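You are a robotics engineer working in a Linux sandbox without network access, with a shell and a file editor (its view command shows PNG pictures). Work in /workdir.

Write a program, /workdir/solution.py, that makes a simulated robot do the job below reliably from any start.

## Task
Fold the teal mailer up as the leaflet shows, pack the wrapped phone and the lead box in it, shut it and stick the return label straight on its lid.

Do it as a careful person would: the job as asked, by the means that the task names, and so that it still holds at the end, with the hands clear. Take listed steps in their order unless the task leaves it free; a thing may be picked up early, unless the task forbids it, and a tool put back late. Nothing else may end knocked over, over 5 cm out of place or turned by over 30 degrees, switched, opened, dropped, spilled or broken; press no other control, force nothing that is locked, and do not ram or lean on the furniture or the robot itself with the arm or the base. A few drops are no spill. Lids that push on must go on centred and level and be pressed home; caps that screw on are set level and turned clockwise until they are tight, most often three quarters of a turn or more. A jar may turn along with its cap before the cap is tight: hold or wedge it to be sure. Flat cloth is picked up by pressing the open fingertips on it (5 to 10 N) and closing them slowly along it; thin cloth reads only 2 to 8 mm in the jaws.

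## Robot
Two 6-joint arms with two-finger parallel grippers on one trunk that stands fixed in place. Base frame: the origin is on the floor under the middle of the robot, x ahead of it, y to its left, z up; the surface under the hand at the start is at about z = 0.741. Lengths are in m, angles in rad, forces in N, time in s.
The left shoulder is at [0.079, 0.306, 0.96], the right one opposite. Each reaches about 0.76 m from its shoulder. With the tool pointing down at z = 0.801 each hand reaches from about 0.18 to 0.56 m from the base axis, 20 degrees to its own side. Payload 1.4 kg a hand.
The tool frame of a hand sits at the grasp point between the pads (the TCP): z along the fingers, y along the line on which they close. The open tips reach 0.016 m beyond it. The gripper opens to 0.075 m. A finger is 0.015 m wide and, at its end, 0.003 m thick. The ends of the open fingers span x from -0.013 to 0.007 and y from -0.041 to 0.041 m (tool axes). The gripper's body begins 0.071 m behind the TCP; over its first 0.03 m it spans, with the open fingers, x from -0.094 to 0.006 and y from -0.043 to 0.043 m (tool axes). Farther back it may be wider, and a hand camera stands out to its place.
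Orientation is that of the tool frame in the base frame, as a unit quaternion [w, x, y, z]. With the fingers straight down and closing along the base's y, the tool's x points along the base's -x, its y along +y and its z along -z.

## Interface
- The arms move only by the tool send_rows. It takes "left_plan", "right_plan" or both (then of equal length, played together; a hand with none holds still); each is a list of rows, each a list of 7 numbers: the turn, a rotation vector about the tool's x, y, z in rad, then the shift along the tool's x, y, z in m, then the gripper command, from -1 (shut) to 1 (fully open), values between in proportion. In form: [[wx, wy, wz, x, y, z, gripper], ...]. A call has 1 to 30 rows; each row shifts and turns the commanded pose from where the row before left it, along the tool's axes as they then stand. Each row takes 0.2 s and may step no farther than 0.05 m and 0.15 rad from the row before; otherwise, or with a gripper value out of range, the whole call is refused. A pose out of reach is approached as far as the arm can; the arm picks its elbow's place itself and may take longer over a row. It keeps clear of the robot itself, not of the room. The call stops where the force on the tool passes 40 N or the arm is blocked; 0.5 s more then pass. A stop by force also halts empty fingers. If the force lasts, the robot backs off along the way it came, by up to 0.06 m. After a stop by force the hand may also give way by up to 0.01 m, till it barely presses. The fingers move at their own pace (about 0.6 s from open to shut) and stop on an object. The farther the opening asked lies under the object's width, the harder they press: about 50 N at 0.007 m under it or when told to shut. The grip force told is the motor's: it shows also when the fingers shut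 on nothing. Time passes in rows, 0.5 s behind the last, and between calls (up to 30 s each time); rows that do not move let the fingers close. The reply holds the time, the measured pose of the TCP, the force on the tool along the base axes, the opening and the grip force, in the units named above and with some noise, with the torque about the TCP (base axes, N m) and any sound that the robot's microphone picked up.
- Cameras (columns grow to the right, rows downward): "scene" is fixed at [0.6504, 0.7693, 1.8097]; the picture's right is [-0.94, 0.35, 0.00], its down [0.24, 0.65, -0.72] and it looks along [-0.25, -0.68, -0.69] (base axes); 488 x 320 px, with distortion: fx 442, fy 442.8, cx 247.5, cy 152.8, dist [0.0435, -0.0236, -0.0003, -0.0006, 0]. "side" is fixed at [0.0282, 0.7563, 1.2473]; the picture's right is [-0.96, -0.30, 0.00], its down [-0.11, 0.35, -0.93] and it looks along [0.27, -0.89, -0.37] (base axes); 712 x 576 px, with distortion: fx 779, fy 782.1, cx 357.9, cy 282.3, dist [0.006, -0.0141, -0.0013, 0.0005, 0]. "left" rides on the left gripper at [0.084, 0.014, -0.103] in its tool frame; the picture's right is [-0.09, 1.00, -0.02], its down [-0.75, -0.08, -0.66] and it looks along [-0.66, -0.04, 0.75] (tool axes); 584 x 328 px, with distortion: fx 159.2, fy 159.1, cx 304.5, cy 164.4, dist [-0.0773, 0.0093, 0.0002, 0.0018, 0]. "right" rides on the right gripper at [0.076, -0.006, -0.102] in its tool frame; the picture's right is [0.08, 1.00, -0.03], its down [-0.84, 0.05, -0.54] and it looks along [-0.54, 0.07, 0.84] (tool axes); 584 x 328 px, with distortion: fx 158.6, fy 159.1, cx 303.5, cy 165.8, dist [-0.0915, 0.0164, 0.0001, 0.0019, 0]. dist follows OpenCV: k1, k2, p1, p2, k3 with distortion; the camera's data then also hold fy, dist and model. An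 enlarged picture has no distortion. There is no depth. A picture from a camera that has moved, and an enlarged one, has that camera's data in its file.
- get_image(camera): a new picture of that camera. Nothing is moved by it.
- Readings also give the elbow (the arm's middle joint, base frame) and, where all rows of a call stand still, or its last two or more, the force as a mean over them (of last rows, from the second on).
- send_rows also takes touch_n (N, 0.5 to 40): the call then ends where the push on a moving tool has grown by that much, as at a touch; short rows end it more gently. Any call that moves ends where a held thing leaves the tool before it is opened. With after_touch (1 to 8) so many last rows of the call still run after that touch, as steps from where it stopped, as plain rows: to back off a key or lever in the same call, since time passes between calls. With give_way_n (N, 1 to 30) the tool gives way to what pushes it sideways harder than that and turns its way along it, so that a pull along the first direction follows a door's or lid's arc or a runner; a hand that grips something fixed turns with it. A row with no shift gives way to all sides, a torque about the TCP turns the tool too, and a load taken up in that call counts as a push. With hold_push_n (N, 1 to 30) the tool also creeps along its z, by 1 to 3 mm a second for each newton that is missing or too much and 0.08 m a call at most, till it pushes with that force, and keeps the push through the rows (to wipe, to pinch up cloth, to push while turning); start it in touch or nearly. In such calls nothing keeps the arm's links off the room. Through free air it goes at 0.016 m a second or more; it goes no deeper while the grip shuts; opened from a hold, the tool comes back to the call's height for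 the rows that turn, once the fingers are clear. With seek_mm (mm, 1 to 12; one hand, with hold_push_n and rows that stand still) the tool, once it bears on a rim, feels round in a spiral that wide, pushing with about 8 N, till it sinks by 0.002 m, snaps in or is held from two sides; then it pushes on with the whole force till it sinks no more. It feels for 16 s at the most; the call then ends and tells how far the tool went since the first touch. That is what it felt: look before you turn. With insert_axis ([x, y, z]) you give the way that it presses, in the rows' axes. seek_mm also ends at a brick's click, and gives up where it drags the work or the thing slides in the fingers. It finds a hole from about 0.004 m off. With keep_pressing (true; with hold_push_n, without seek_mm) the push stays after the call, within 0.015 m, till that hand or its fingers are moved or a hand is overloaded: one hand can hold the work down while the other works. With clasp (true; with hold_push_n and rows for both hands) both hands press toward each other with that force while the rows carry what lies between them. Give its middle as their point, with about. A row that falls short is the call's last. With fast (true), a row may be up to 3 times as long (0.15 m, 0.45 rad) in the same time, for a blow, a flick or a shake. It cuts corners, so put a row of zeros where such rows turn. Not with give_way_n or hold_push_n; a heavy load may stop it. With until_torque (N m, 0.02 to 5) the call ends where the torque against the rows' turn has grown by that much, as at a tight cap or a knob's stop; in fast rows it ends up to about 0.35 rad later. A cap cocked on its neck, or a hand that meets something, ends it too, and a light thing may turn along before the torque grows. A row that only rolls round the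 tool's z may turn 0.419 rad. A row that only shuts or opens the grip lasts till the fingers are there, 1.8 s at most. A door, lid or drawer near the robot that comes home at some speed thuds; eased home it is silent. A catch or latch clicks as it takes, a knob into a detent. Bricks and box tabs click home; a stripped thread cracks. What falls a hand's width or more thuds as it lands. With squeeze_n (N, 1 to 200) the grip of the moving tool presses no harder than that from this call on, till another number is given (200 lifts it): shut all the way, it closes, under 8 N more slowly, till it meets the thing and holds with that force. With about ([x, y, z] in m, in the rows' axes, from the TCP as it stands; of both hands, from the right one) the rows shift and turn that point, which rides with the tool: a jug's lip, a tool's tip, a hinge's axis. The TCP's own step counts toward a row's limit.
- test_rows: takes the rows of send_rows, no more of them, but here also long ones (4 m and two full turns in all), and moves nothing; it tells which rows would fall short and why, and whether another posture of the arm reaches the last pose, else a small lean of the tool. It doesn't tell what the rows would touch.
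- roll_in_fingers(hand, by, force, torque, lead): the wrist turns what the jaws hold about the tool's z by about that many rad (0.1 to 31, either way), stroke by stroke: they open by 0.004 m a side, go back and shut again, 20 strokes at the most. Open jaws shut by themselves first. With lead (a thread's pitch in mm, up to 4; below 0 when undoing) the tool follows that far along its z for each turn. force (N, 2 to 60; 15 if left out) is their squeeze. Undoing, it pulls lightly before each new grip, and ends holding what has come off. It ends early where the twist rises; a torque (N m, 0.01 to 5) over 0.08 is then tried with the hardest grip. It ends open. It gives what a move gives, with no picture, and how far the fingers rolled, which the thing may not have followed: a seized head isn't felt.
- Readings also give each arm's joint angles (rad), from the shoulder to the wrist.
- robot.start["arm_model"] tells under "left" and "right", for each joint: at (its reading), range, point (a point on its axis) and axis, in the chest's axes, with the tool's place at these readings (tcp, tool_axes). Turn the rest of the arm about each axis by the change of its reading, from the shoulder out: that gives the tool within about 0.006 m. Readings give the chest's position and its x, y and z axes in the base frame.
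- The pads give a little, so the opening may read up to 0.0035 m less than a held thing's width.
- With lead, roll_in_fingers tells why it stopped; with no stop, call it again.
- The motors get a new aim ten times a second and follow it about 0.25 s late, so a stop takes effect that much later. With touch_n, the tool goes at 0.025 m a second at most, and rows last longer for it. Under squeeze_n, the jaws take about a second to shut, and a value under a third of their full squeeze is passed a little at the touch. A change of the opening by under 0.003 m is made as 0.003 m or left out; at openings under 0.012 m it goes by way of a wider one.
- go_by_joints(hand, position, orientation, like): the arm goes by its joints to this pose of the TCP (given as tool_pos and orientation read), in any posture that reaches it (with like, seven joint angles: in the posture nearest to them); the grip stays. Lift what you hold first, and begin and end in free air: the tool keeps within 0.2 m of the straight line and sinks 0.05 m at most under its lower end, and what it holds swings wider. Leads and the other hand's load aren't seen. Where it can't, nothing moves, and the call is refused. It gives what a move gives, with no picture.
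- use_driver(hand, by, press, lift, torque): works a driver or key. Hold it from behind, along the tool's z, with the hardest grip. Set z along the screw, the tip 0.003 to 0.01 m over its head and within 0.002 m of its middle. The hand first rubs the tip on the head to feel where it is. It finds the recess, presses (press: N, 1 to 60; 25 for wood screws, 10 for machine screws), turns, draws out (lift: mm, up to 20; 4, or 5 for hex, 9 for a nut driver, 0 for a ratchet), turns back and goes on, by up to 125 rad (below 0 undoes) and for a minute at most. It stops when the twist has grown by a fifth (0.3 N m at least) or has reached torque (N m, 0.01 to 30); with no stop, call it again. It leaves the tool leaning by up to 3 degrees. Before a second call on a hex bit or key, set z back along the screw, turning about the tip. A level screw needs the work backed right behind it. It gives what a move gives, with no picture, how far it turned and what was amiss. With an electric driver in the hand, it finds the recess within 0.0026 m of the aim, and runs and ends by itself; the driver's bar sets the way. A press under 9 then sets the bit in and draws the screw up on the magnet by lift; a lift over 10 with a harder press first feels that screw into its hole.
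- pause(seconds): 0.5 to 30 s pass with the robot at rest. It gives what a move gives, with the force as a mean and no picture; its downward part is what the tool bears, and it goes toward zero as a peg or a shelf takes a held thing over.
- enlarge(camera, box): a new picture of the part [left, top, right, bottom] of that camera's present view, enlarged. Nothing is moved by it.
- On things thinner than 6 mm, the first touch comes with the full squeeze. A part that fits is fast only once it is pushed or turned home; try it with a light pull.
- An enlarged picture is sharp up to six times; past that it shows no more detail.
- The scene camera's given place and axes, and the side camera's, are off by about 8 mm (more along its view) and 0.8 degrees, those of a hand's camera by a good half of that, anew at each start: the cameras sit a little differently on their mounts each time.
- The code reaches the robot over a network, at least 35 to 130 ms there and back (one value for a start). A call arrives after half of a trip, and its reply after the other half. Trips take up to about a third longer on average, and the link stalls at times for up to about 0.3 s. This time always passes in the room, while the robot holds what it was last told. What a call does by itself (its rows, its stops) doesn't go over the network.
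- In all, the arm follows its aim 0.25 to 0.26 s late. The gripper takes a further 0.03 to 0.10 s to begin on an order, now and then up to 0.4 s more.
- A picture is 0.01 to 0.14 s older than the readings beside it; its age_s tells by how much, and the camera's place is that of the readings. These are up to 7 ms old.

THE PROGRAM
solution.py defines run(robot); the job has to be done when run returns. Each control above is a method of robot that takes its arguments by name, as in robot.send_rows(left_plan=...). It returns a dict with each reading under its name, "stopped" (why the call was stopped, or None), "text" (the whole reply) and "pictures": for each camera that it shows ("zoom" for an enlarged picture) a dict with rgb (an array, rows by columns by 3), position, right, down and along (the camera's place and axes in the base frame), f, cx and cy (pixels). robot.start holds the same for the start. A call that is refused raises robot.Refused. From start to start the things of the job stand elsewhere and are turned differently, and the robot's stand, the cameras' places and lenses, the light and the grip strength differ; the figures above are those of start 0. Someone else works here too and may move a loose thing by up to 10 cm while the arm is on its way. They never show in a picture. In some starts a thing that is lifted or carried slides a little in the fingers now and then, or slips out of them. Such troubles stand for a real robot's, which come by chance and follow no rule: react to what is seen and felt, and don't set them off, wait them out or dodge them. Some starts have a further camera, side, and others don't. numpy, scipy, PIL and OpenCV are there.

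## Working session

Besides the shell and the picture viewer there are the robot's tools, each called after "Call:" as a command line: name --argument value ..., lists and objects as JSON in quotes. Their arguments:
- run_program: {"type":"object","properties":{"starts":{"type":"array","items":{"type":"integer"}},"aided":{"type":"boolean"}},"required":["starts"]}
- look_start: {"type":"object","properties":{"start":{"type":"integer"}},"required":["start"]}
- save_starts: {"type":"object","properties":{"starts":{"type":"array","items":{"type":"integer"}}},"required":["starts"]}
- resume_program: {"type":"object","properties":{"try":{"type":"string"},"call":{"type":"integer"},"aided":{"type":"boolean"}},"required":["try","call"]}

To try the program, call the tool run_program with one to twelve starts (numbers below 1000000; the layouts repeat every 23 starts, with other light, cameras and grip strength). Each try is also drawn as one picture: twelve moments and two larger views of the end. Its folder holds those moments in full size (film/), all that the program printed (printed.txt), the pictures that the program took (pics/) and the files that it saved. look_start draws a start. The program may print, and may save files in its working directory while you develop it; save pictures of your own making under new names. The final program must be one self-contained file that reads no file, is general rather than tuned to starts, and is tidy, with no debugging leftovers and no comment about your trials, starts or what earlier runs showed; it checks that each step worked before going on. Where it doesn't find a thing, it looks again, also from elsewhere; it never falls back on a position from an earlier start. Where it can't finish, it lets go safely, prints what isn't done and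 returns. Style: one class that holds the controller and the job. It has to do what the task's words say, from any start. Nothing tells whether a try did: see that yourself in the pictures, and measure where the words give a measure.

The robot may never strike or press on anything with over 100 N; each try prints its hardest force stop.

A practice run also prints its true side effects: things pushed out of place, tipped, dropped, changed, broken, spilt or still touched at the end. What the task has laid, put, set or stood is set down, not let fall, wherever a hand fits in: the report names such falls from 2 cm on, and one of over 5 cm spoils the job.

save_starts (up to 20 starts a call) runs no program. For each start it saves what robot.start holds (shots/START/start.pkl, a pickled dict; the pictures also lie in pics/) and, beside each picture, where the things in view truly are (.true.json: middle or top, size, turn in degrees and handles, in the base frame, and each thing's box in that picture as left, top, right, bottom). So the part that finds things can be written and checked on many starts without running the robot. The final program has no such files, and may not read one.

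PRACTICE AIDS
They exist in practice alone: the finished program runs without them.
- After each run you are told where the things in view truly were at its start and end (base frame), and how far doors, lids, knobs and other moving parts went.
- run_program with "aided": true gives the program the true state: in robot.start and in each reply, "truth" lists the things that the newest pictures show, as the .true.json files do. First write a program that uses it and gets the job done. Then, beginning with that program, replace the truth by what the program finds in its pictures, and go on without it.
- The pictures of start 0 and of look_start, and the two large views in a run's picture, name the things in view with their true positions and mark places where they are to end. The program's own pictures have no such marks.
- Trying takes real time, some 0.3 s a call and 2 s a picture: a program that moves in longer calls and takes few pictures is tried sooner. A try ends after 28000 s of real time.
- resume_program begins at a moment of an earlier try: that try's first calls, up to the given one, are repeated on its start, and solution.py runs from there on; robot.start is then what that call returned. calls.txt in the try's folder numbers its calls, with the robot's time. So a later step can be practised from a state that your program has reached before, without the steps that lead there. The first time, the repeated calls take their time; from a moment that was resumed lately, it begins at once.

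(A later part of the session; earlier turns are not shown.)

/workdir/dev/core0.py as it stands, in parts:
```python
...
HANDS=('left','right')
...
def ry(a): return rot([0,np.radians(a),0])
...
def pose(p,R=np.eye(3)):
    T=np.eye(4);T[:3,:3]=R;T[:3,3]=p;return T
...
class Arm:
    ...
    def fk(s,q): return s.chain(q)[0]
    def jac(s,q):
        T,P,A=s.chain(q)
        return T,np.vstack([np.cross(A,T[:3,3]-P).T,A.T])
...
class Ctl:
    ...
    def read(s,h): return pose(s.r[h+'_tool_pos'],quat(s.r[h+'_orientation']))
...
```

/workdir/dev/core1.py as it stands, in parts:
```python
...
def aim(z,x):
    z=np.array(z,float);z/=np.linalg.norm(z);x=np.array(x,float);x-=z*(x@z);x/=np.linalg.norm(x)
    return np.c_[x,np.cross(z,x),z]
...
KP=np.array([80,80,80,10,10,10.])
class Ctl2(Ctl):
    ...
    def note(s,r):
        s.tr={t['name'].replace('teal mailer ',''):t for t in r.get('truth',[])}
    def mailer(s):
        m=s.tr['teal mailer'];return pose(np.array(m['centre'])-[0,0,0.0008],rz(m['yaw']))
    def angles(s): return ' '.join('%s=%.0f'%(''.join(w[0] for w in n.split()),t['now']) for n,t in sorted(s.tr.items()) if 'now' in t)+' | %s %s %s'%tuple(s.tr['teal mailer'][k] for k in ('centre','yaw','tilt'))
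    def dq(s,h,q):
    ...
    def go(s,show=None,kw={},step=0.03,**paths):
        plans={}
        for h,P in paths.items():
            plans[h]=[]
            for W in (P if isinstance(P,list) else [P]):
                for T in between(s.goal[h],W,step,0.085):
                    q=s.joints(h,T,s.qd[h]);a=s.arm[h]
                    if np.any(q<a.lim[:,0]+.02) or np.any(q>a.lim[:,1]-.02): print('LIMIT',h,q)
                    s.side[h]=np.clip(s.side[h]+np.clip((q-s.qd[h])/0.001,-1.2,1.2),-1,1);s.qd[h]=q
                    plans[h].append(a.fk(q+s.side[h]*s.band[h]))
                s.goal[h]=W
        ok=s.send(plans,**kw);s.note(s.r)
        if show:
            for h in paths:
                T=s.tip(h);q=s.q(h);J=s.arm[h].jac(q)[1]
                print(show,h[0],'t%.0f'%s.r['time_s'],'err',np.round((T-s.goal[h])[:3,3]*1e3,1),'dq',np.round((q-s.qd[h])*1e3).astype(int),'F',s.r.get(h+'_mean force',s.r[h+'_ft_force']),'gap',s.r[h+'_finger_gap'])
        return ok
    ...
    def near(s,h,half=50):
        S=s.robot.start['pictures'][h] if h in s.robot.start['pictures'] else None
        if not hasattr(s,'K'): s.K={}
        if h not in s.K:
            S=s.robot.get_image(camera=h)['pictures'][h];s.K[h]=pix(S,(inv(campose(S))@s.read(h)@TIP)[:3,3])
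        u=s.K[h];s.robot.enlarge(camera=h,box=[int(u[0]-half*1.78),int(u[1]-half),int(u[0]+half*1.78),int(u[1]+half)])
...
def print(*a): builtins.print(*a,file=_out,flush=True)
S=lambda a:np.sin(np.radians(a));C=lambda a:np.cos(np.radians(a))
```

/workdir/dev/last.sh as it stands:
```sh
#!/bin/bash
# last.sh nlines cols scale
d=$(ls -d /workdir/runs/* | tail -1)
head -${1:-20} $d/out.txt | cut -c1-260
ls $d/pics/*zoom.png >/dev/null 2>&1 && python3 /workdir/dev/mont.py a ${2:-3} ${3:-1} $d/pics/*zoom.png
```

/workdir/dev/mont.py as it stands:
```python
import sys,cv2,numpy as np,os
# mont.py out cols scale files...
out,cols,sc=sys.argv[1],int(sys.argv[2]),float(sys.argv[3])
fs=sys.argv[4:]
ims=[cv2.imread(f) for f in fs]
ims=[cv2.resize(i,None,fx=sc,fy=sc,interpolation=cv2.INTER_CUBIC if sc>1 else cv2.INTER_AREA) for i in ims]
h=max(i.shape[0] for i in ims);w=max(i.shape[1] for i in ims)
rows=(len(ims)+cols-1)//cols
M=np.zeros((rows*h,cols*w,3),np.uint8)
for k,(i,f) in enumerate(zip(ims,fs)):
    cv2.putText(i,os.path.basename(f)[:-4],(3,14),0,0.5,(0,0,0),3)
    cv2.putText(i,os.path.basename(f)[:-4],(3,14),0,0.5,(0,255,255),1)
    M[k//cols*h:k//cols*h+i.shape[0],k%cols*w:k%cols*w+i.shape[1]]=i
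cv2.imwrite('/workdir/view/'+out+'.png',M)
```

Call:
run_program --starts '[14]' --aided true

```text
start 14: the program ran to its end; ended at 71 s after 33 calls; force stops 0; side effects: mailer is still touched; picture: runs/014_start14/film.png
truly, at the start (base frame, m): teal mailer middle [0.36, -0.04, 0.737], turned -100.0 degrees; wrapped phone middle [0.601, 0.161, 0.744], turned -140.0 degrees; teal mailer inside top [0.364, -0.041, 0.738], turned -100.0 degrees; lead box middle [0.392, 0.243, 0.745], turned -154.0 degrees; return label middle [0.521, -0.296, 0.811], turned -110.0 degrees; teal mailer left front ear middle [0.297, 0.085, 0.737], turned to -0.0 degrees (shut 90.0, open 0.0); teal mailer right outer wall middle [0.339, -0.159, 0.737], turned to -0.0 degrees (shut 90.0, open 0.0); teal mailer right front ear middle [0.258, -0.137, 0.737], turned to -0.0 degrees (shut 90.0, open 0.0); teal mailer left wall top middle [0.386, 0.109, 0.737], turned to 0.0 degrees (shut 90.0, open 0.0); teal mailer right wall top middle [0.334, -0.189, 0.737], turned to 0.0 degrees (shut 90.0, open 0.0); teal mailer left outer wall middle [0.381, 0.078, 0.737], turned to -0.0 degrees (shut 90.0, open 0.0); teal mailer left inner wall middle [0.391, 0.139, 0.737], turned to 0.0 degrees (shut 90.0, open 0.0); teal mailer front wall middle [0.277, -0.026, 0.737], turned to 0.0 degrees (shut 90.0, open 0.0); teal mailer right inner wall middle [0.329, -0.22, 0.737], turned to 0.0 degrees (shut 90.0, open 0.0); teal mailer right back ear middle [0.423, -0.166, 0.737], turned to 0.0 degrees (shut 90.0, open 0.0); teal mailer back wall middle [0.444, -0.055, 0.737], turned to -0.0 degrees (shut 90.0, open 0.0)
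truly, at the end (base frame, m): teal mailer middle [0.36, -0.041, 0.737], turned -100.0 degrees; wrapped phone middle [0.601, 0.161, 0.744], turned -140.0 degrees; teal mailer inside top [0.364, -0.042, 0.738], turned -100.0 degrees; lead box middle [0.392, 0.243, 0.745], turned -154.0 degrees; return label middle [0.521, -0.296, 0.811], turned -110.0 degrees; teal mailer right wall top middle [0.334, -0.19, 0.737], turned to 0.7 degrees (shut 90.0, open 0.0); teal mailer right inner wall middle [0.329, -0.221, 0.738], turned to 0.8 degrees (shut 90.0, open 0.0); teal mailer left outer wall middle [0.381, 0.077, 0.737], turned to 0.0 degrees (shut 90.0, open 0.0); teal mailer right outer wall middle [0.339, -0.16, 0.737], turned to -0.0 degrees (shut 90.0, open 0.0); teal mailer left wall top middle [0.386, 0.108, 0.737], turned to -0.0 degrees (shut 90.0, open 0.0); teal mailer left front ear middle [0.297, 0.084, 0.737], turned to 0.0 degrees (shut 90.0, open 0.0); teal mailer left back ear middle [0.462, 0.056, 0.737], turned to 0.0 degrees (shut 90.0, open 0.0); teal mailer right back ear middle [0.423, -0.167, 0.737], turned to -0.0 degrees (shut 90.0, open 0.0); teal mailer right front ear middle [0.258, -0.138, 0.737], turned to -0.0 degrees (shut 90.0, open 0.0); teal mailer left inner wall middle [0.391, 0.138, 0.737], turned to -0.0 degrees (shut 90.0, open 0.0); teal mailer front wall middle [0.277, -0.027, 0.737], turned to 0.0 degrees (shut 90.0, open 0.0)
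truly, parts that move: teal mailer left front ear turns from 90 (shut) to 0 (open) degrees: -0 at the start, -0 to -0 on the way, 0 at the end; teal mailer right outer wall turns from 90 (shut) to 0 (open) degrees: -0 at the start, -0 to 2.6 on the way, -0 at the end; teal mailer right front ear turns from 90 (shut) to 0 (open) degrees: -0 at the start, -0 to -0 on the way, -0 at the end; teal mailer left wall top turns from 90 (shut) to 0 (open) degrees: 0 at the start, 0 to 0 on the way, -0 at the end; teal mailer right wall top turns from 90 (shut) to 0 (open) degrees: 0 at the start, 0 to 1.7 on the way, 0.7 at the end; teal mailer left outer wall turns from 90 (shut) to 0 (open) degrees: -0 at the start, -0 to -0 on the way, 0 at the end; teal mailer left inner wall turns from 90 (shut) to 0 (open) degrees: 0 at the start, 0 to 0 on the way, -0 at the end; teal mailer front wall turns from 90 (shut) to 0 (open) degrees: 0 at the start, 0 to 0 on the way, 0 at the end
```

```bash
cd /workdir; dev/last.sh 70 3 0.7
```

```text
214 15 r t6 err [-3.9 -1.6 -3.1] dq [ 5  8  4  4 16  8] F [-0.1, 1.2, 1.8] gap 0.0749
     [-0.0, -0.0, -0.0] [0.36, -0.04, 0.737]
214 -3 r t7 err [-4.9 -1.   0.9] dq [ 2 -6  8 12  4  2] F [-1.0, -0.1, 6.0] gap 0.0749
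     [-0.0, -0.0, 0.0] [0.36, -0.04, 0.737]
194 -2 r t9 err [ -7.7 -12.5  -1.4] dq [-11   5   0  38  39 -12] F [-2.7, -3.4, 2.9] gap 0.0749
     [-0.0, -0.0, -0.0] [0.36, -0.04, 0.737]
194 8 r t12 err [ -7.2 -12.2  -2.2] dq [-9  5  2 31 42 -6] F [0.2, -2.9, -1.7] gap 0.0749
     [2.6, 1.7, 1.5] [0.36, -0.041, 0.737]
190 18 r t14 err [-1.8 -2.5 -2.7] dq [-2  4  5 -2 12  1] F [1.9, 0.7, -1.7] gap 0.0749
     [-0.0, 0.7, 0.8] [0.36, -0.041, 0.737]
180 25 r t16 err [-3.4 -2.2 -5.5] dq [ 2  7  6 -2 25  3] F [0.2, 0.8, 1.5] gap 0.0749
     [-0.0, 0.7, 0.8] [0.36, -0.041, 0.737]
150 15 r t18 err [-7.6 -2.2 -5.9] dq [-3  7  9 20 25 -9] F [0.0, 0.2, 1.6] gap 0.0749
     [-0.0, 0.7, 0.8] [0.36, -0.041, 0.737]
220 15 r t22 err [ 2.2 -0.5 -1.1] dq [ 0  6 -6 -6 -2  6] F [-1.8, 2.6, 2.5] gap 0.0749
     [-0.0, 0.7, 0.8] [0.36, -0.041, 0.737]
220 15 r t24 err [-2.8  2.8 -0.4] dq [  1   0  15 -13 -12   3] F [1.8, -2.0, -2.0] gap 0.0
     [-0.0, 0.7, 0.8] [0.36, -0.041, 0.737]
150 8 r t27 err [-4.3  0.8 -0.3] dq [ 1 -1 11 -1 -4 -8] F [0.9, -0.4, -0.5] gap 0.0
     [-0.0, 0.7, 0.8] [0.36, -0.041, 0.737]
120 30 r t30 err [-2.8  0.3 -0.3] dq [ 0  2  2  7 -4 -5] F [1.9, -1.1, -1.2] gap 0.0
     [-0.0, 0.7, 0.8] [0.36, -0.041, 0.737]
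160 10 r t32 err [ 0.4  0.2 -2. ] dq [ 6  4 -4 -1 12  7] F [-1.3, 2.0, 1.9] gap 0.0
     [-0.0, 0.7, 0.8] [0.36, -0.041, 0.737]
93 40 r t36 err [1.7 1.5 1.6] dq [ 5 -3 -5  2  1  0] F [0.2, -1.0, -1.4] gap 0.0
     [-0.0, 0.7, 0.8] [0.36, -0.041, 0.737]
150 15 r t39 err [ 0.1 -0.8 -3. ] dq [ 3  6 -3 -3 14  5] F [-1.3, 0.8, 1.2] gap 0.0
     [-0.0, 0.7, 0.8] [0.36, -0.041, 0.737]
fw=0 lbe=0 lfe=0 liw=-0 low=0 lwt=-0 rbe=-0 rfe=-0 riw=1 row=-0 rwt=1 | [0.36, -0.041, 0.737] -100.0 0
fw=0 lbe=0 lfe=0 liw=-0 low=0 lwt=-0 rbe=-0 rfe=-0 riw=1 row=-0 rwt=1 | [0.36, -0.041, 0.737] -100.0 0
93 40 r t53 err [1.6 1.7 0.6] dq [ 4  1 -4 -5 -1  1] F [0.3, -0.2, -1.1] gap 0.0
     [-0.0, 0.7, 0.8] [0.36, -0.041, 0.737]
150 15 r t62 err [ 1.8 -1.4 -1. ] dq [  1   3 -12  12  13   1] F [-2.1, 2.4, 1.8] gap 0.0
     [-0.0, 0.7, 0.8] [0.36, -0.041, 0.737]
93 40 r t65 err [1.7 0.4 1.5] dq [-2  2 -8  6 -9 -9] F [0.1, 0.2, -2.0] gap 0.0
     [-0.0, 0.7, 0.8] [0.36, -0.041, 0.737]
70 38 r t67 err [1.6 3.7 0.7] dq [  4   5  -6  -7 -13  -8] F [-2.9, -0.5, 0.5] gap 0.0
     [-0.0, 0.7, 0.8] [0.36, -0.041, 0.737]
150 15 r t71 err [ 1.2 -1.8 -2.1] dq [ 0  0  1 -7 16 10] F [-2.9, 1.6, 1.1] gap 0.0
     [-0.0, 0.7, 0.8] [0.36, -0.041, 0.737]
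```

View /workdir/view/a.png

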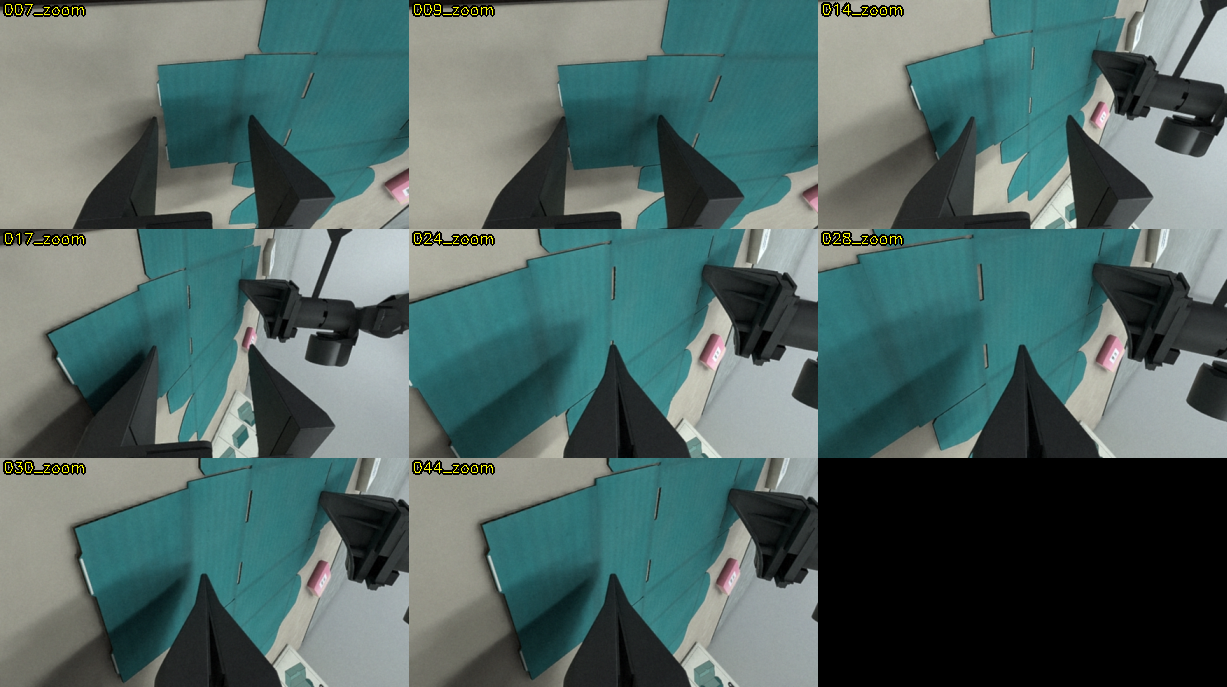

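```bash
cd /workdir/dev; cat > e7.py <<'EOF'
def run(robot):
    c=Ctl2(robot);M=c.mailer();P=lambda u,v,w,R:M@pose(np.array([u,v,w])/1000,R)
    D=aim([0,0,-1],[0,-1,0])
    c.g={'left':-1,'right':1}
    L=ry(-20)@D;R=D
    c.go(left=P(-75,0,60,L),right=P(180,0,100,R))
    c.go(left=[P(-75,0,15,L),P(-75,0,-25,L)],right=P(180,0,30,R),step=.01)
    def r(*W,step=.005):
        c.go(right=[P(u,0,w,ry(lean)@D)@pose([0,0.0375*(c.g['right']+1)/2,0]) for u,w,lean in W],show=str(W[-1]),step=step);a=[c.tr[k]['now'] for k in ('right outer wall','right wall top','right inner wall')];print('    ',a,c.tr['teal mailer']['centre']);return sum(a)
    for lean in (10,20,20,12):
        r((214,15,lean),(214,-2,lean))
        if r((194,-1,lean),(194,4,lean+12),(190,15,40),step=.003)>8: break
    c.near('right',90)
    r((180,15,50),(150,15,60));c.near('right',90)
    r((170,10,60),(220,10,60));c.g['right']=-1;r((220,10,45))
    r((220,3,45),(200,3,45),(150,8,45));r((120,30,45));c.near('right',70);r((160,6,45))
    r((93,40,45));c.near('right',70);r((150,10,45));c.near('right',70)
    for i in range(2): c.note(robot.pause(seconds=5));print(c.angles())
    r((93,40,45));c.note(robot.pause(seconds=10));r((150,10,45))
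    r((93,40,40),(70,38,25));c.near('right',70);r((150,10,45));c.near('right',70);r((220,10,45))
EOF
cat core0.py vis0.py core1.py e7.py > ../solution.py
```

```text
(no output)
```

Call:
run_program --starts '[14]' --aided true

```text
start 14: the program ran to its end; ended at 83 s after 30 calls; force stops 0; side effects: mailer is still touched; picture: runs/015_start14/film.png
truly, at the start (base frame, m): teal mailer middle [0.36, -0.04, 0.737], turned -100.0 degrees; wrapped phone middle [0.601, 0.161, 0.744], turned -140.0 degrees; teal mailer inside top [0.364, -0.041, 0.738], turned -100.0 degrees; lead box middle [0.392, 0.243, 0.745], turned -154.0 degrees; return label middle [0.521, -0.296, 0.811], turned -110.0 degrees; teal mailer left front ear middle [0.297, 0.085, 0.737], turned to -0.0 degrees (shut 90.0, open 0.0); teal mailer right outer wall middle [0.339, -0.159, 0.737], turned to -0.0 degrees (shut 90.0, open 0.0); teal mailer right front ear middle [0.258, -0.137, 0.737], turned to -0.0 degrees (shut 90.0, open 0.0); teal mailer left wall top middle [0.386, 0.109, 0.737], turned to 0.0 degrees (shut 90.0, open 0.0); teal mailer right wall top middle [0.334, -0.189, 0.737], turned to 0.0 degrees (shut 90.0, open 0.0); teal mailer left outer wall middle [0.381, 0.078, 0.737], turned to -0.0 degrees (shut 90.0, open 0.0); teal mailer left inner wall middle [0.391, 0.139, 0.737], turned to 0.0 degrees (shut 90.0, open 0.0); teal mailer front wall middle [0.277, -0.026, 0.737], turned to 0.0 degrees (shut 90.0, open 0.0); teal mailer right inner wall middle [0.329, -0.22, 0.737], turned to 0.0 degrees (shut 90.0, open 0.0); teal mailer right back ear middle [0.423, -0.166, 0.737], turned to 0.0 degrees (shut 90.0, open 0.0); teal mailer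 back wall middle [0.444, -0.055, 0.737], turned to -0.0 degrees (shut 90.0, open 0.0)
truly, at the end (base frame, m): teal mailer middle [0.36, -0.041, 0.737], turned -100.0 degrees; wrapped phone middle [0.601, 0.161, 0.744], turned -140.0 degrees; teal mailer inside top [0.364, -0.042, 0.738], turned -100.0 degrees; lead box middle [0.392, 0.243, 0.745], turned -154.0 degrees; return label middle [0.521, -0.296, 0.811], turned -110.0 degrees; teal mailer left outer wall middle [0.381, 0.077, 0.737], turned to 0.0 degrees (shut 90.0, open 0.0); teal mailer right inner wall middle [0.329, -0.221, 0.737], turned to 0.0 degrees (shut 90.0, open 0.0); teal mailer left wall top middle [0.386, 0.108, 0.737], turned to -0.0 degrees (shut 90.0, open 0.0); teal mailer right wall top middle [0.334, -0.191, 0.737], turned to -0.0 degrees (shut 90.0, open 0.0); teal mailer left front ear middle [0.297, 0.084, 0.737], turned to 0.0 degrees (shut 90.0, open 0.0); teal mailer left back ear middle [0.462, 0.056, 0.737], turned to 0.0 degrees (shut 90.0, open 0.0); teal mailer left inner wall middle [0.391, 0.138, 0.737], turned to -0.0 degrees (shut 90.0, open 0.0); teal mailer right outer wall middle [0.339, -0.16, 0.737], turned to 0.0 degrees (shut 90.0, open 0.0); teal mailer front wall middle [0.277, -0.027, 0.737], turned to 0.0 degrees (shut 90.0, open 0.0); teal mailer back wall middle [0.444, -0.056, 0.737], turned to 0.0 degrees (shut 90.0, open 0.0); teal mailer right back ear middle [0.423, -0.167, 0.737], turned to -0.0 degrees (shut 90.0, open 0.0)
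truly, parts that move: teal mailer left front ear turns from 90 (shut) to 0 (open) degrees: -0 at the start, -0 to -0 on the way, 0 at the end; teal mailer right outer wall turns from 90 (shut) to 0 (open) degrees: -0 at the start, -0 to 12.2 on the way, 0 at the end; teal mailer right front ear turns from 90 (shut) to 0 (open) degrees: -0 at the start, -0 to -0 on the way, -0 at the end; teal mailer left wall top turns from 90 (shut) to 0 (open) degrees: 0 at the start, 0 to 0 on the way, -0 at the end; teal mailer right wall top turns from 90 (shut) to 0 (open) degrees: 0 at the start, -0.1 to 6.7 on the way, -0 at the end; teal mailer left outer wall turns from 90 (shut) to 0 (open) degrees: -0 at the start, -0 to -0 on the way, 0 at the end; teal mailer left inner wall turns from 90 (shut) to 0 (open) degrees: 0 at the start, 0 to 0 on the way, -0 at the end; teal mailer front wall turns from 90 (shut) to 0 (open) degrees: 0 at the start, 0 to 0 on the way, 0 at the end
```

```bash
cd /workdir; dev/last.sh 70 3 0.7
```

```text
(214, -2, 10) r t6 err [-4.1 -0.7  0.2] dq [ 1 -4  7  9  4  6] F [-0.3, 0.8, 6.4] gap 0.0749
     [-0.0, -0.0, 0.0] [0.36, -0.04, 0.737]
(190, 15, 40) r t11 err [ -7.5 -15.6 -13.2] dq [-12   8  10  10  88 -12] F [-1.1, -3.4, 1.4] gap 0.0749
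     [1.4, 1.3, 1.2] [0.36, -0.04, 0.737]
(214, -2, 20) r t13 err [-5.9  0.1  0.7] dq [ 2 -3  4 20  1  0] F [0.0, -0.6, 6.1] gap 0.0749
     [0.1, 0.9, 1.0] [0.36, -0.041, 0.737]
(190, 15, 40) r t18 err [-6.7 -9.8 -7. ] dq [-10   1   8  17  52  -9] F [1.3, -1.5, -0.2] gap 0.0749
     [5.2, 4.4, 4.1] [0.36, -0.041, 0.737]
(150, 15, 60) r t20 err [-5.2 -2.8 -6.7] dq [ -3  10   3  16  25 -13] F [-1.3, -0.9, 1.1] gap 0.0749
     [12.0, 6.7, 6.1] [0.36, -0.041, 0.737]
(220, 10, 60) r t24 err [ 3.2  0.6 -0.7] dq [  4   9 -12  -2  -5   5] F [-1.6, 2.1, 1.5] gap 0.0749
     [0.2, 1.0, 1.1] [0.36, -0.041, 0.737]
(220, 10, 45) r t26 err [-2.8  2.  -0.5] dq [ -3   5  10  -5 -13  -3] F [2.0, -2.0, -2.0] gap 0.0
     [0.2, 1.0, 1.1] [0.36, -0.041, 0.737]
(150, 8, 45) r t30 err [-3.1  0.7 -1.5] dq [ 2  3  8 -4  1  3] F [1.6, -0.9, -2.6] gap 0.0
     [0.0, -0.1, 0.0] [0.36, -0.041, 0.737]
(120, 30, 45) r t32 err [-3.8  1.1 -3. ] dq [  3   7  13 -16  -2   1] F [1.2, 0.1, -0.9] gap 0.0
     [0.0, -0.1, 0.0] [0.36, -0.041, 0.737]
(160, 6, 45) r t35 err [ 1.3 -1.4 -1.9] dq [-2  5 -3 -5  7  5] F [-1.5, 1.8, 1.7] gap 0.0
     [0.0, -0.1, 0.0] [0.36, -0.041, 0.737]
(93, 40, 45) r t39 err [0.4 0.8 1.4] dq [ 2 -4  0  0 -2 -1] F [-0.1, -0.7, -1.3] gap 0.0
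     [0.0, -0.1, 0.0] [0.36, -0.041, 0.737]
(150, 10, 45) r t42 err [ 1.2 -1.5 -2.1] dq [ 0  6 -8  5 11 -2] F [-1.3, 1.9, 1.9] gap 0.0
     [0.0, -0.1, 0.0] [0.36, -0.041, 0.737]
fw=0 lbe=0 lfe=0 liw=-0 low=0 lwt=-0 rbe=0 rfe=0 riw=0 row=0 rwt=-0 | [0.36, -0.041, 0.737] -100.0 0
fw=0 lbe=0 lfe=0 liw=-0 low=0 lwt=-0 rbe=0 rfe=0 riw=0 row=0 rwt=-0 | [0.36, -0.041, 0.737] -100.0 0
(93, 40, 45) r t56 err [1.1 1.7 0.2] dq [ 5  4 -7  1 -3 -4] F [0.0, -0.8, -2.2] gap 0.0
     [0.0, -0.1, 0.0] [0.36, -0.041, 0.737]
(150, 10, 45) r t70 err [ 0.4 -0.8 -3.3] dq [ 3  8 -5 -2 14  3] F [-2.0, -0.1, 1.6] gap 0.0
     [0.0, -0.1, 0.0] [0.36, -0.041, 0.737]
(70, 38, 25) r t75 err [1.4 3.5 0.3] dq [  3   1   3 -19 -13  -8] F [-2.2, -1.0, 1.9] gap 0.0
     [0.0, -0.1, 0.0] [0.36, -0.041, 0.737]
(150, 10, 45) r t79 err [ 0.4 -0.9 -2.9] dq [ 2  7 -3 -2 14 11] F [-3.0, 2.4, 1.5] gap 0.0
     [0.0, -0.0, 0.0] [0.36, -0.041, 0.737]
(220, 10, 45) r t82 err [ 1.6 -0.3 -1.5] dq [  2  11 -14   8   2  -4] F [-0.7, 1.5, 2.1] gap 0.0
     [0.0, -0.0, 0.0] [0.36, -0.041, 0.737]
```

View /workdir/view/a.png

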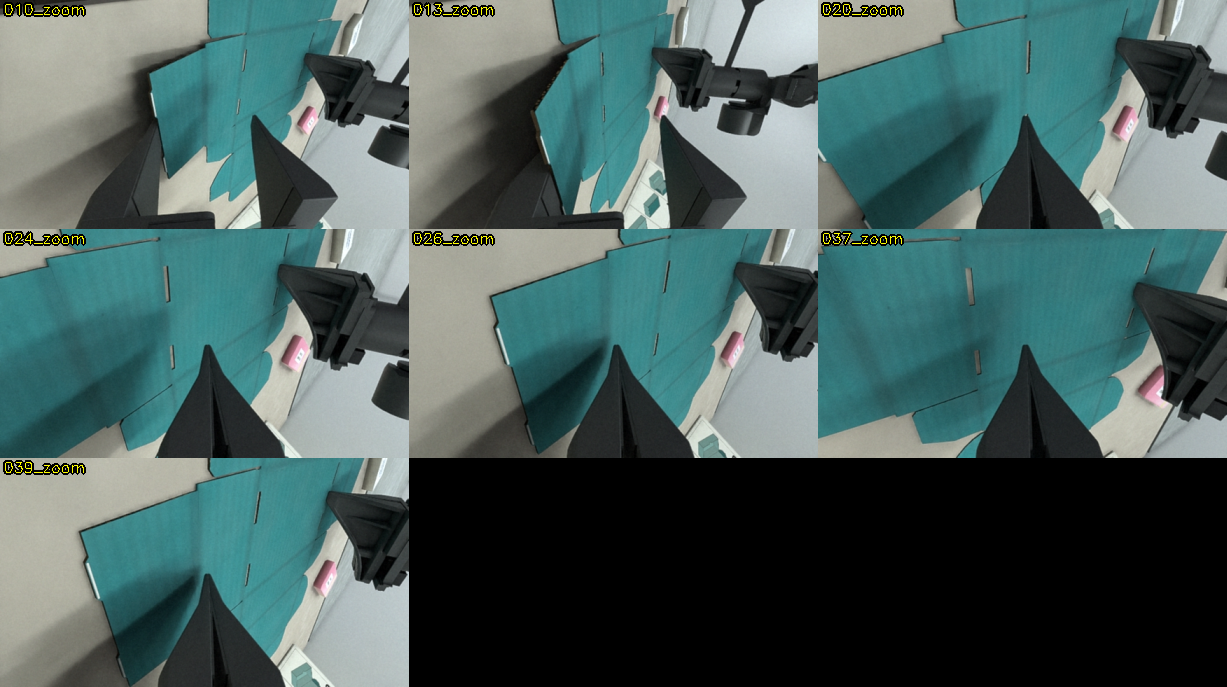

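```bash
cd /workdir/dev; cat > e7.py <<'EOF'
def run(robot):
    c=Ctl2(robot);M=c.mailer();P=lambda u,v,w,R:M@pose(np.array([u,v,w])/1000,R)
    D=aim([0,0,-1],[0,-1,0])
    c.g={'left':-1,'right':1}
    L=ry(-35)@D;R=D
    c.go(left=P(-80,0,60,L),right=P(180,0,100,R))
    c.go(left=[P(-80,0,15,L),P(-80,0,-25,L)],right=P(180,0,30,R),step=.01)
    def r(*W,step=.005):
        c.go(right=[P(u,0,w,ry(lean)@D)@pose([0,0.0375*(c.g['right']+1)/2,0]) for u,w,lean in W],show=str(np.round(W[-1])),step=step);a=[c.tr[k]['now'] for k in ('right outer wall','right wall top','right inner wall')];print('    ',a,c.tr['teal mailer']['centre'],c.tr['teal mailer']['tilt']);return sum(a)
    r((214,15,10),(214,-2,10))
    r((194,-1,10),(194,4,22),(190,15,40),(180,20,50),(160,20,60),step=.003)
    arc=lambda A,rad=72:(90.8+rad*C(A),rad*S(A),max(-25,min(60,80-A)))
    for A,wait in ((45,0),(70,0),(90,0),(90,10),(110,0),(130,0)):
        r(*[arc(a) for a in np.linspace(20,A,6)],step=.01)
        if wait: robot.pause(seconds=wait)
        else: c.near('right',90)
        r(*[arc(a) for a in np.linspace(A,12,6)],step=.01)
    c.near('right',90)
    for i in range(3): c.note(robot.pause(seconds=10));print(c.angles())
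EOF
cat core0.py vis0.py core1.py e7.py > ../solution.py
```

```text
(no output)
```

Call:
run_program --starts '[14]' --aided true

```text
start 14: the program crashed; ended at 23 s after 9 calls; force stops 0; side effects: mailer is still touched; picture: runs/016_start14/film.png
truly, at the start (base frame, m): teal mailer middle [0.36, -0.04, 0.737], turned -100.0 degrees; wrapped phone middle [0.601, 0.161, 0.744], turned -140.0 degrees; teal mailer inside top [0.364, -0.041, 0.738], turned -100.0 degrees; lead box middle [0.392, 0.243, 0.745], turned -154.0 degrees; return label middle [0.521, -0.296, 0.811], turned -110.0 degrees; teal mailer left front ear middle [0.297, 0.085, 0.737], turned to -0.0 degrees (shut 90.0, open 0.0); teal mailer right outer wall middle [0.339, -0.159, 0.737], turned to -0.0 degrees (shut 90.0, open 0.0); teal mailer right front ear middle [0.258, -0.137, 0.737], turned to -0.0 degrees (shut 90.0, open 0.0); teal mailer left wall top middle [0.386, 0.109, 0.737], turned to 0.0 degrees (shut 90.0, open 0.0); teal mailer right wall top middle [0.334, -0.189, 0.737], turned to 0.0 degrees (shut 90.0, open 0.0); teal mailer left outer wall middle [0.381, 0.078, 0.737], turned to -0.0 degrees (shut 90.0, open 0.0); teal mailer left inner wall middle [0.391, 0.139, 0.737], turned to 0.0 degrees (shut 90.0, open 0.0); teal mailer front wall middle [0.277, -0.026, 0.737], turned to 0.0 degrees (shut 90.0, open 0.0); teal mailer right inner wall middle [0.329, -0.22, 0.737], turned to 0.0 degrees (shut 90.0, open 0.0); teal mailer right back ear middle [0.423, -0.166, 0.737], turned to 0.0 degrees (shut 90.0, open 0.0); teal mailer back wall middle [0.444, -0.055, 0.737], turned to -0.0 degrees (shut 90.0, open 0.0)
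truly, at the end (base frame, m): teal mailer middle [0.362, -0.049, 0.737], turned -99.0 degrees; wrapped phone middle [0.601, 0.161, 0.744], turned -140.0 degrees; teal mailer inside top [0.366, -0.049, 0.738], turned -99.0 degrees; lead box middle [0.392, 0.243, 0.745], turned -154.0 degrees; return label middle [0.521, -0.296, 0.811], turned -110.0 degrees; teal mailer left outer wall middle [0.382, 0.07, 0.737], turned to 0.0 degrees (shut 90.0, open 0.0); teal mailer left wall top middle [0.387, 0.101, 0.737], turned to -0.0 degrees (shut 90.0, open 0.0); teal mailer left front ear middle [0.299, 0.076, 0.737], turned to 0.0 degrees (shut 90.0, open 0.0); teal mailer left inner wall middle [0.392, 0.131, 0.737], turned to -0.0 degrees (shut 90.0, open 0.0); teal mailer left back ear middle [0.463, 0.049, 0.737], turned to 0.0 degrees (shut 90.0, open 0.0); teal mailer right outer wall middle [0.343, -0.167, 0.737], turned to 0.0 degrees (shut 90.0, open 0.0); teal mailer right wall top middle [0.338, -0.198, 0.737], turned to -0.0 degrees (shut 90.0, open 0.0); teal mailer front wall middle [0.279, -0.035, 0.737], turned to 0.0 degrees (shut 90.0, open 0.0); teal mailer right front ear middle [0.262, -0.147, 0.737], turned to 0.0 degrees (shut 90.0, open 0.0); teal mailer back wall middle [0.446, -0.063, 0.737], turned to 0.0 degrees (shut 90.0, open 0.0); teal mailer right back ear middle [0.426, -0.174, 0.737], turned to 0.0 degrees (shut 90.0, open 0.0)
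truly, parts that move: teal mailer left front ear turns from 90 (shut) to 0 (open) degrees: -0 at the start, -0 to -0 on the way, 0 at the end; teal mailer right outer wall turns from 90 (shut) to 0 (open) degrees: -0 at the start, -0 to -0 on the way, 0 at the end; teal mailer right front ear turns from 90 (shut) to 0 (open) degrees: -0 at the start, -0 to -0 on the way, 0 at the end; teal mailer left wall top turns from 90 (shut) to 0 (open) degrees: 0 at the start, 0 to 0 on the way, -0 at the end; teal mailer right wall top turns from 90 (shut) to 0 (open) degrees: 0 at the start, 0 to 0 on the way, -0 at the end; teal mailer left outer wall turns from 90 (shut) to 0 (open) degrees: -0 at the start, -0 to -0 on the way, 0 at the end; teal mailer left inner wall turns from 90 (shut) to 0 (open) degrees: 0 at the start, 0 to 0 on the way, -0 at the end; teal mailer front wall turns from 90 (shut) to 0 (open) degrees: 0 at the start, 0 to 0 on the way, 0 at the end
Traceback (most recent call last):
  File "solution.py", line 200, in run
    r(*[arc(a) for a in np.linspace(20,A,6)],step=.01)
    ~^^^^^^^^^^^^^^^^^^^^^^^^^^^^^^^^^^^^^^^^^^^^^^^^^
  File "solution.py", line 195, in r
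    c.go(right=[P(u,0,w,ry(lean)@D)@pose([0,0.0375*(c.g['right']+1)/2,0]) for u,w,lean in W],show=str(np.round(W[-1])),step=step);a=[c.tr[k]['now'] for k in ('right outer wall','right wall top','right inner wall')];print('    ',a,c.tr['teal mailer']['centre'],c.tr['teal mailer']['tilt']);return sum(a)
                                                                                                                                     ~~~~^^^
KeyError: 'right inner wall'
```

```bash
cd /workdir; dev/last.sh 70 3 0.6
```

```text
[214  -2  10] r t7 err [-4.2 -1.1  1.8] dq [-3 -6  3 18 -1  2] F [-1.1, -0.3, 6.7] gap 0.0749
     [-0.0, -0.0, -0.0] [0.362, -0.048, 0.737] 0
[160  20  60] r t14 err [-3.9 -1.5 -5.8] dq [-2 10  7 -2 16 -5] F [0.0, 0.7, 1.4] gap 0.0749
     [0.0, -0.0, 0.0] [0.362, -0.048, 0.737] 0
[142.  51.  35.] r t16 err [2.1 2.8 3. ] dq [  2  -3  -3  -6 -15  -3] F [0.8, 0.0, -2.8] gap 0.0749
     [0.0, -0.0, 0.0] [0.362, -0.048, 0.737] 0
[161.  15.  60.] r t19 err [-0.1 -0.6 -3.3] dq [ 2  9 -5  2 12  4] F [-1.9, 1.3, 1.7] gap 0.0749
     [0.0, -0.0, 0.0] [0.362, -0.049, 0.737] 0
[115.  68.  10.] r t23 err [ 1.3  4.3 -0.6] dq [  5   5  -3 -11 -12  -9] F [-3.2, -1.2, 0.5] gap 0.0749
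```

View /workdir/view/a.png

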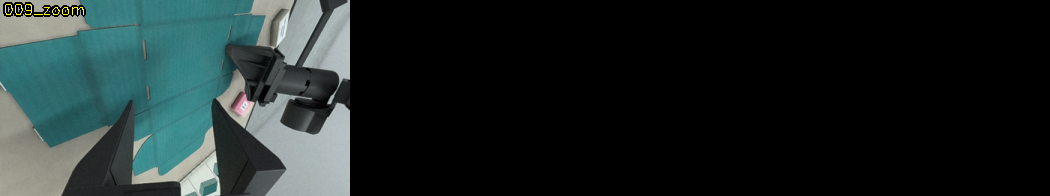

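```bash
cd /workdir/dev; python3 - <<'EOF'
s=open('core1.py').read()
s=s.replace("s.tr={}\n","s.tr={};s.force={h:np.zeros(3) for h in HANDS};s.fnow={h:np.zeros(3) for h in HANDS}\n")
s=s.replace("s.tr={t['name'].replace('teal mailer ',''):t for t in r.get('truth',[])}","""for t in s.tr.values():
            if 'now' in t: t['now']=float('nan')
        s.tr.update({t['name'].replace('teal mailer ',''):t for t in r.get('truth',[])})""")
s=s.replace("plans[h].append(a.fk(q+s.side[h]*s.band[h]))","""df=s.force[h]-s.fnow[h];s.fnow[h]=s.fnow[h]+df*min(1,4/(np.linalg.norm(df)+1e-9))
                    Tq,J=a.jac(q);w=np.r_[s.fnow[h],np.cross(Tq[:3,2]*.016,s.fnow[h])]
                    plans[h].append(a.fk(q+s.side[h]*s.band[h]+J.T@w/KP))""")
s=s.replace("if 'now' in t)+' | ","if 'now' in t and t['now']==t['now'])+' | ")
open('core1.py','w').write(s)
s=open('e7.py').read()
s=s.replace("c.go(left=[P(-80,0,15,L),P(-80,0,-25,L)],right=P(180,0,30,R),step=.01)","c.go(left=[P(-80,0,15,L),P(-80,0,1,L)],right=P(180,0,30,R),step=.01,show='down');c.force['left']=np.array([0,0,-14.]);c.go(left=[c.goal['left']]*4,show='press');M=c.mailer()")
open('e7.py','w').write(s)
EOF
cat core0.py vis0.py core1.py e7.py > ../solution.py
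```

```text
(no output)
```

Call:
run_program --starts '[14]' --aided true

```text
start 14: the program ran to its end; ended at 108 s after 28 calls; force stops 0; side effects: mailer is still touched; picture: runs/017_start14/film.png
truly, at the start (base frame, m): teal mailer middle [0.36, -0.04, 0.737], turned -100.0 degrees; wrapped phone middle [0.601, 0.161, 0.744], turned -140.0 degrees; teal mailer inside top [0.364, -0.041, 0.738], turned -100.0 degrees; lead box middle [0.392, 0.243, 0.745], turned -154.0 degrees; return label middle [0.521, -0.296, 0.811], turned -110.0 degrees; teal mailer left front ear middle [0.297, 0.085, 0.737], turned to -0.0 degrees (shut 90.0, open 0.0); teal mailer right outer wall middle [0.339, -0.159, 0.737], turned to -0.0 degrees (shut 90.0, open 0.0); teal mailer right front ear middle [0.258, -0.137, 0.737], turned to -0.0 degrees (shut 90.0, open 0.0); teal mailer left wall top middle [0.386, 0.109, 0.737], turned to 0.0 degrees (shut 90.0, open 0.0); teal mailer right wall top middle [0.334, -0.189, 0.737], turned to 0.0 degrees (shut 90.0, open 0.0); teal mailer left outer wall middle [0.381, 0.078, 0.737], turned to -0.0 degrees (shut 90.0, open 0.0); teal mailer left inner wall middle [0.391, 0.139, 0.737], turned to 0.0 degrees (shut 90.0, open 0.0); teal mailer front wall middle [0.277, -0.026, 0.737], turned to 0.0 degrees (shut 90.0, open 0.0); teal mailer right inner wall middle [0.329, -0.22, 0.737], turned to 0.0 degrees (shut 90.0, open 0.0); teal mailer right back ear middle [0.423, -0.166, 0.737], turned to 0.0 degrees (shut 90.0, open 0.0); teal mailer back wall middle [0.444, -0.055, 0.737], turned to -0.0 degrees (shut 90.0, open 0.0)
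truly, at the end (base frame, m): teal mailer middle [0.36, -0.041, 0.737], turned -100.0 degrees; wrapped phone middle [0.601, 0.161, 0.744], turned -140.0 degrees; teal mailer inside top [0.364, -0.042, 0.738], turned -100.0 degrees; lead box middle [0.392, 0.243, 0.745], turned -154.0 degrees; return label middle [0.521, -0.296, 0.811], turned -110.0 degrees; teal mailer left outer wall middle [0.381, 0.077, 0.737], turned to 0.0 degrees (shut 90.0, open 0.0); teal mailer right wall top middle [0.334, -0.19, 0.737], turned to 0.5 degrees (shut 90.0, open 0.0); teal mailer right inner wall middle [0.329, -0.221, 0.738], turned to 0.4 degrees (shut 90.0, open 0.0); teal mailer left wall top middle [0.386, 0.108, 0.737], turned to -0.0 degrees (shut 90.0, open 0.0); teal mailer right outer wall middle [0.34, -0.16, 0.737], turned to 0.5 degrees (shut 90.0, open 0.0); teal mailer left front ear middle [0.298, 0.084, 0.737], turned to 0.0 degrees (shut 90.0, open 0.0); teal mailer left inner wall middle [0.392, 0.138, 0.737], turned to -0.0 degrees (shut 90.0, open 0.0); teal mailer left back ear middle [0.462, 0.056, 0.737], turned to 0.0 degrees (shut 90.0, open 0.0); teal mailer right back ear middle [0.423, -0.167, 0.737], turned to -0.0 degrees (shut 90.0, open 0.0); teal mailer right front ear middle [0.259, -0.138, 0.737], turned to -0.0 degrees (shut 90.0, open 0.0); teal mailer front wall middle [0.277, -0.027, 0.737], turned to 0.0 degrees (shut 90.0, open 0.0)
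truly, parts that move: teal mailer left front ear turns from 90 (shut) to 0 (open) degrees: -0 at the start, -0 to -0 on the way, 0 at the end; teal mailer right outer wall turns from 90 (shut) to 0 (open) degrees: -0 at the start, -0 to 0.5 on the way, 0.5 at the end; teal mailer right front ear turns from 90 (shut) to 0 (open) degrees: -0 at the start, -0 to -0 on the way, -0 at the end; teal mailer left wall top turns from 90 (shut) to 0 (open) degrees: 0 at the start, 0 to 0 on the way, -0 at the end; teal mailer right wall top turns from 90 (shut) to 0 (open) degrees: 0 at the start, 0 to 0.6 on the way, 0.5 at the end; teal mailer left outer wall turns from 90 (shut) to 0 (open) degrees: -0 at the start, -0 to -0 on the way, 0 at the end; teal mailer left inner wall turns from 90 (shut) to 0 (open) degrees: 0 at the start, 0 to 0 on the way, -0 at the end; teal mailer front wall turns from 90 (shut) to 0 (open) degrees: 0 at the start, 0 to 0 on the way, 0 at the end
```

```bash
cd /workdir; dev/last.sh 70 3 0.6
```

```text
down l t4 err [-5.8  2.4 -0.3] dq [ 0 -5 14 10  0  1] F [-1.2, 1.1, 2.6] gap 0.0
down r t4 err [-5.2 -1.2 -3.7] dq [ 2  9  9 -1  3  2] F [0.4, 1.0, 1.6] gap 0.0749
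press l t6 err [-5.7  3.6 -3.2] dq [ 0  0 15  5  6 -2] F [-1.4, 0.7, 17.0] gap 0.0
[214  -2  10] r t8 err [-5.4 -1.6  0.1] dq [-2  0  3 18  2 -2] F [1.6, -0.9, 6.9] gap 0.0749
     [-0.0, -0.0, -0.0] [0.36, -0.041, 0.737] 0
[160  20  60] r t14 err [ 0.2 -1.6 -3.4] dq [ 1  6 -7  7 17 -5] F [-0.2, 0.6, 2.4] gap 0.0749
     [0.5, 0.6, 0.4] [0.36, -0.041, 0.737] 0
[142.  51.  35.] r t17 err [1.1 2.2 1.6] dq [  0  -1   1  -9 -15  -6] F [0.5, 0.1, -2.6] gap 0.0749
     [0.5, 0.6, 0.4] [0.36, -0.041, 0.737] 0
[161.  15.  60.] r t20 err [ 0.4 -2.  -2.8] dq [-3  8 -9 11 12 -3] F [-0.1, 1.0, 1.2] gap 0.0749
     [0.5, 0.6, 0.4] [0.36, -0.041, 0.737] 0
[115.  68.  10.] r t24 err [ 1.9  3.7 -0.3] dq [  2   5  -5 -10 -12  -8] F [-3.1, -1.6, 0.3] gap 0.0749
     [0.5, 0.6, nan] [0.36, -0.041, 0.737] 0
[161.  15.  60.] r t28 err [ 1.6 -1.7 -3.4] dq [  0   3   0 -12  17   9] F [-2.0, 1.4, 2.2] gap 0.0749
     [0.5, 0.6, 0.4] [0.36, -0.041, 0.737] 0
[ 91.  72. -10.] r t32 err [ 2.5  5.4 -2. ] dq [  3   2   1 -24 -14 -14] F [-2.5, -2.2, 0.8] gap 0.0749
     [0.5, 0.6, nan] [0.36, -0.041, 0.737] 0
[161.  15.  60.] r t36 err [ 0.2 -2.8 -5. ] dq [-1  6 -6  4 29 10] F [-1.3, 0.4, 1.7] gap 0.0749
     [0.5, 0.6, 0.4] [0.36, -0.041, 0.737] 0
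[ 91.  72. -10.] r t40 err [ 2.   5.4 -2. ] dq [  2   3  -1 -20 -16 -12] F [-3.9, -3.0, 0.3] gap 0.0749
     [0.5, 0.6, nan] [0.36, -0.041, 0.737] 0
[161.  15.  60.] r t55 err [ 1.7 -3.2 -4.8] dq [ -3  12 -14  11  25  11] F [-1.3, 1.2, 1.2] gap 0.0749
     [0.5, 0.6, 0.4] [0.36, -0.041, 0.737] 0
[ 66.  68. -25.] r t60 err [ 2.   4.3 -3.7] dq [  1  -6  16 -36 -11 -15] F [-3.3, -3.7, -0.6] gap 0.0749
     [0.5, 0.6, nan] [0.36, -0.041, 0.737] 0
[161.  15.  60.] r t65 err [ 0.6 -3.5 -5.2] dq [ -5  12 -11  11  24   3] F [-1.0, 1.4, 1.3] gap 0.0749
     [0.5, 0.6, 0.4] [0.36, -0.041, 0.737] 0
[ 45.  55. -25.] r t71 err [1.1 0.6 0.6] dq [ -6  -4   3  -6 -11  -8] F [-4.3, -4.1, 1.4] gap 0.0749
     [0.5, 0.6, nan] [0.36, -0.041, 0.737] 0
[161.  15.  60.] r t76 err [ 2.1 -3.5 -4.8] dq [ -4  11 -15  11  26   9] F [-1.5, 2.1, 0.7] gap 0.0749
     [0.5, 0.6, 0.4] [0.36, -0.041, 0.737] 0
fw=0 lbe=0 lfe=0 liw=-0 low=0 lwt=-0 rbe=0 rfe=-0 riw=0 row=0 rwt=1 | [0.36, -0.041, 0.737] -100.0 0
fw=0 lbe=0 lfe=0 liw=-0 low=0 lwt=-0 rbe=0 rfe=-0 riw=0 row=0 rwt=0 | [0.36, -0.041, 0.737] -100.0 0
fw=0 lbe=0 lfe=0 liw=-0 low=0 lwt=-0 rbe=-0 rfe=-0 riw=0 row=0 rwt=0 | [0.36, -0.041, 0.737] -100.0 0
```

View /workdir/view/a.png

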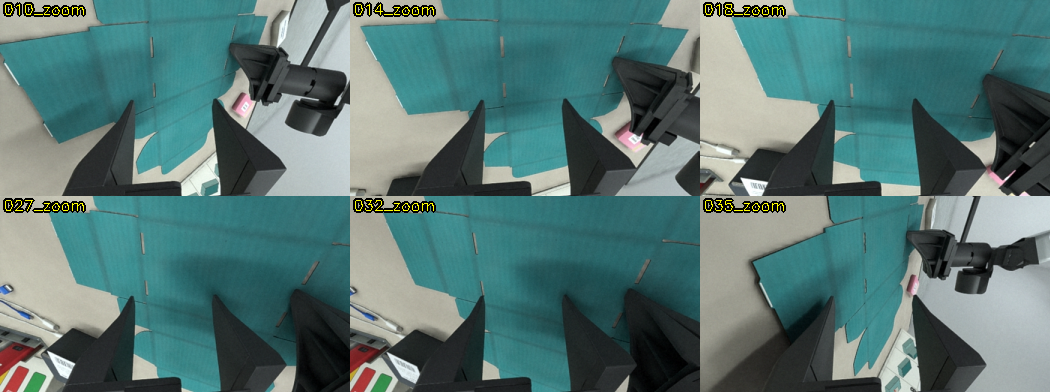

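```bash
cd /workdir/dev; python3 - <<'EOF'
s=open('e7.py').read()
s=s.replace("""    r((214,15,10),(214,-2,10))
    r((194,-1,10),(194,4,22),(190,15,40),(180,20,50),(160,20,60),step=.003)
""","""    for lean in (10,20,20,20):
        r((215,15,lean),(215,-2,lean))
        if r((194,-1,lean),(194,4,lean+12),(190,15,40),(180,20,50),(160,20,60),step=.003)>8: break
    else: return
""")
open('e7.py','w').write(s)
EOF
cat core0.py vis0.py core1.py e7.py > ../solution.py
```

```text
(no output)
```

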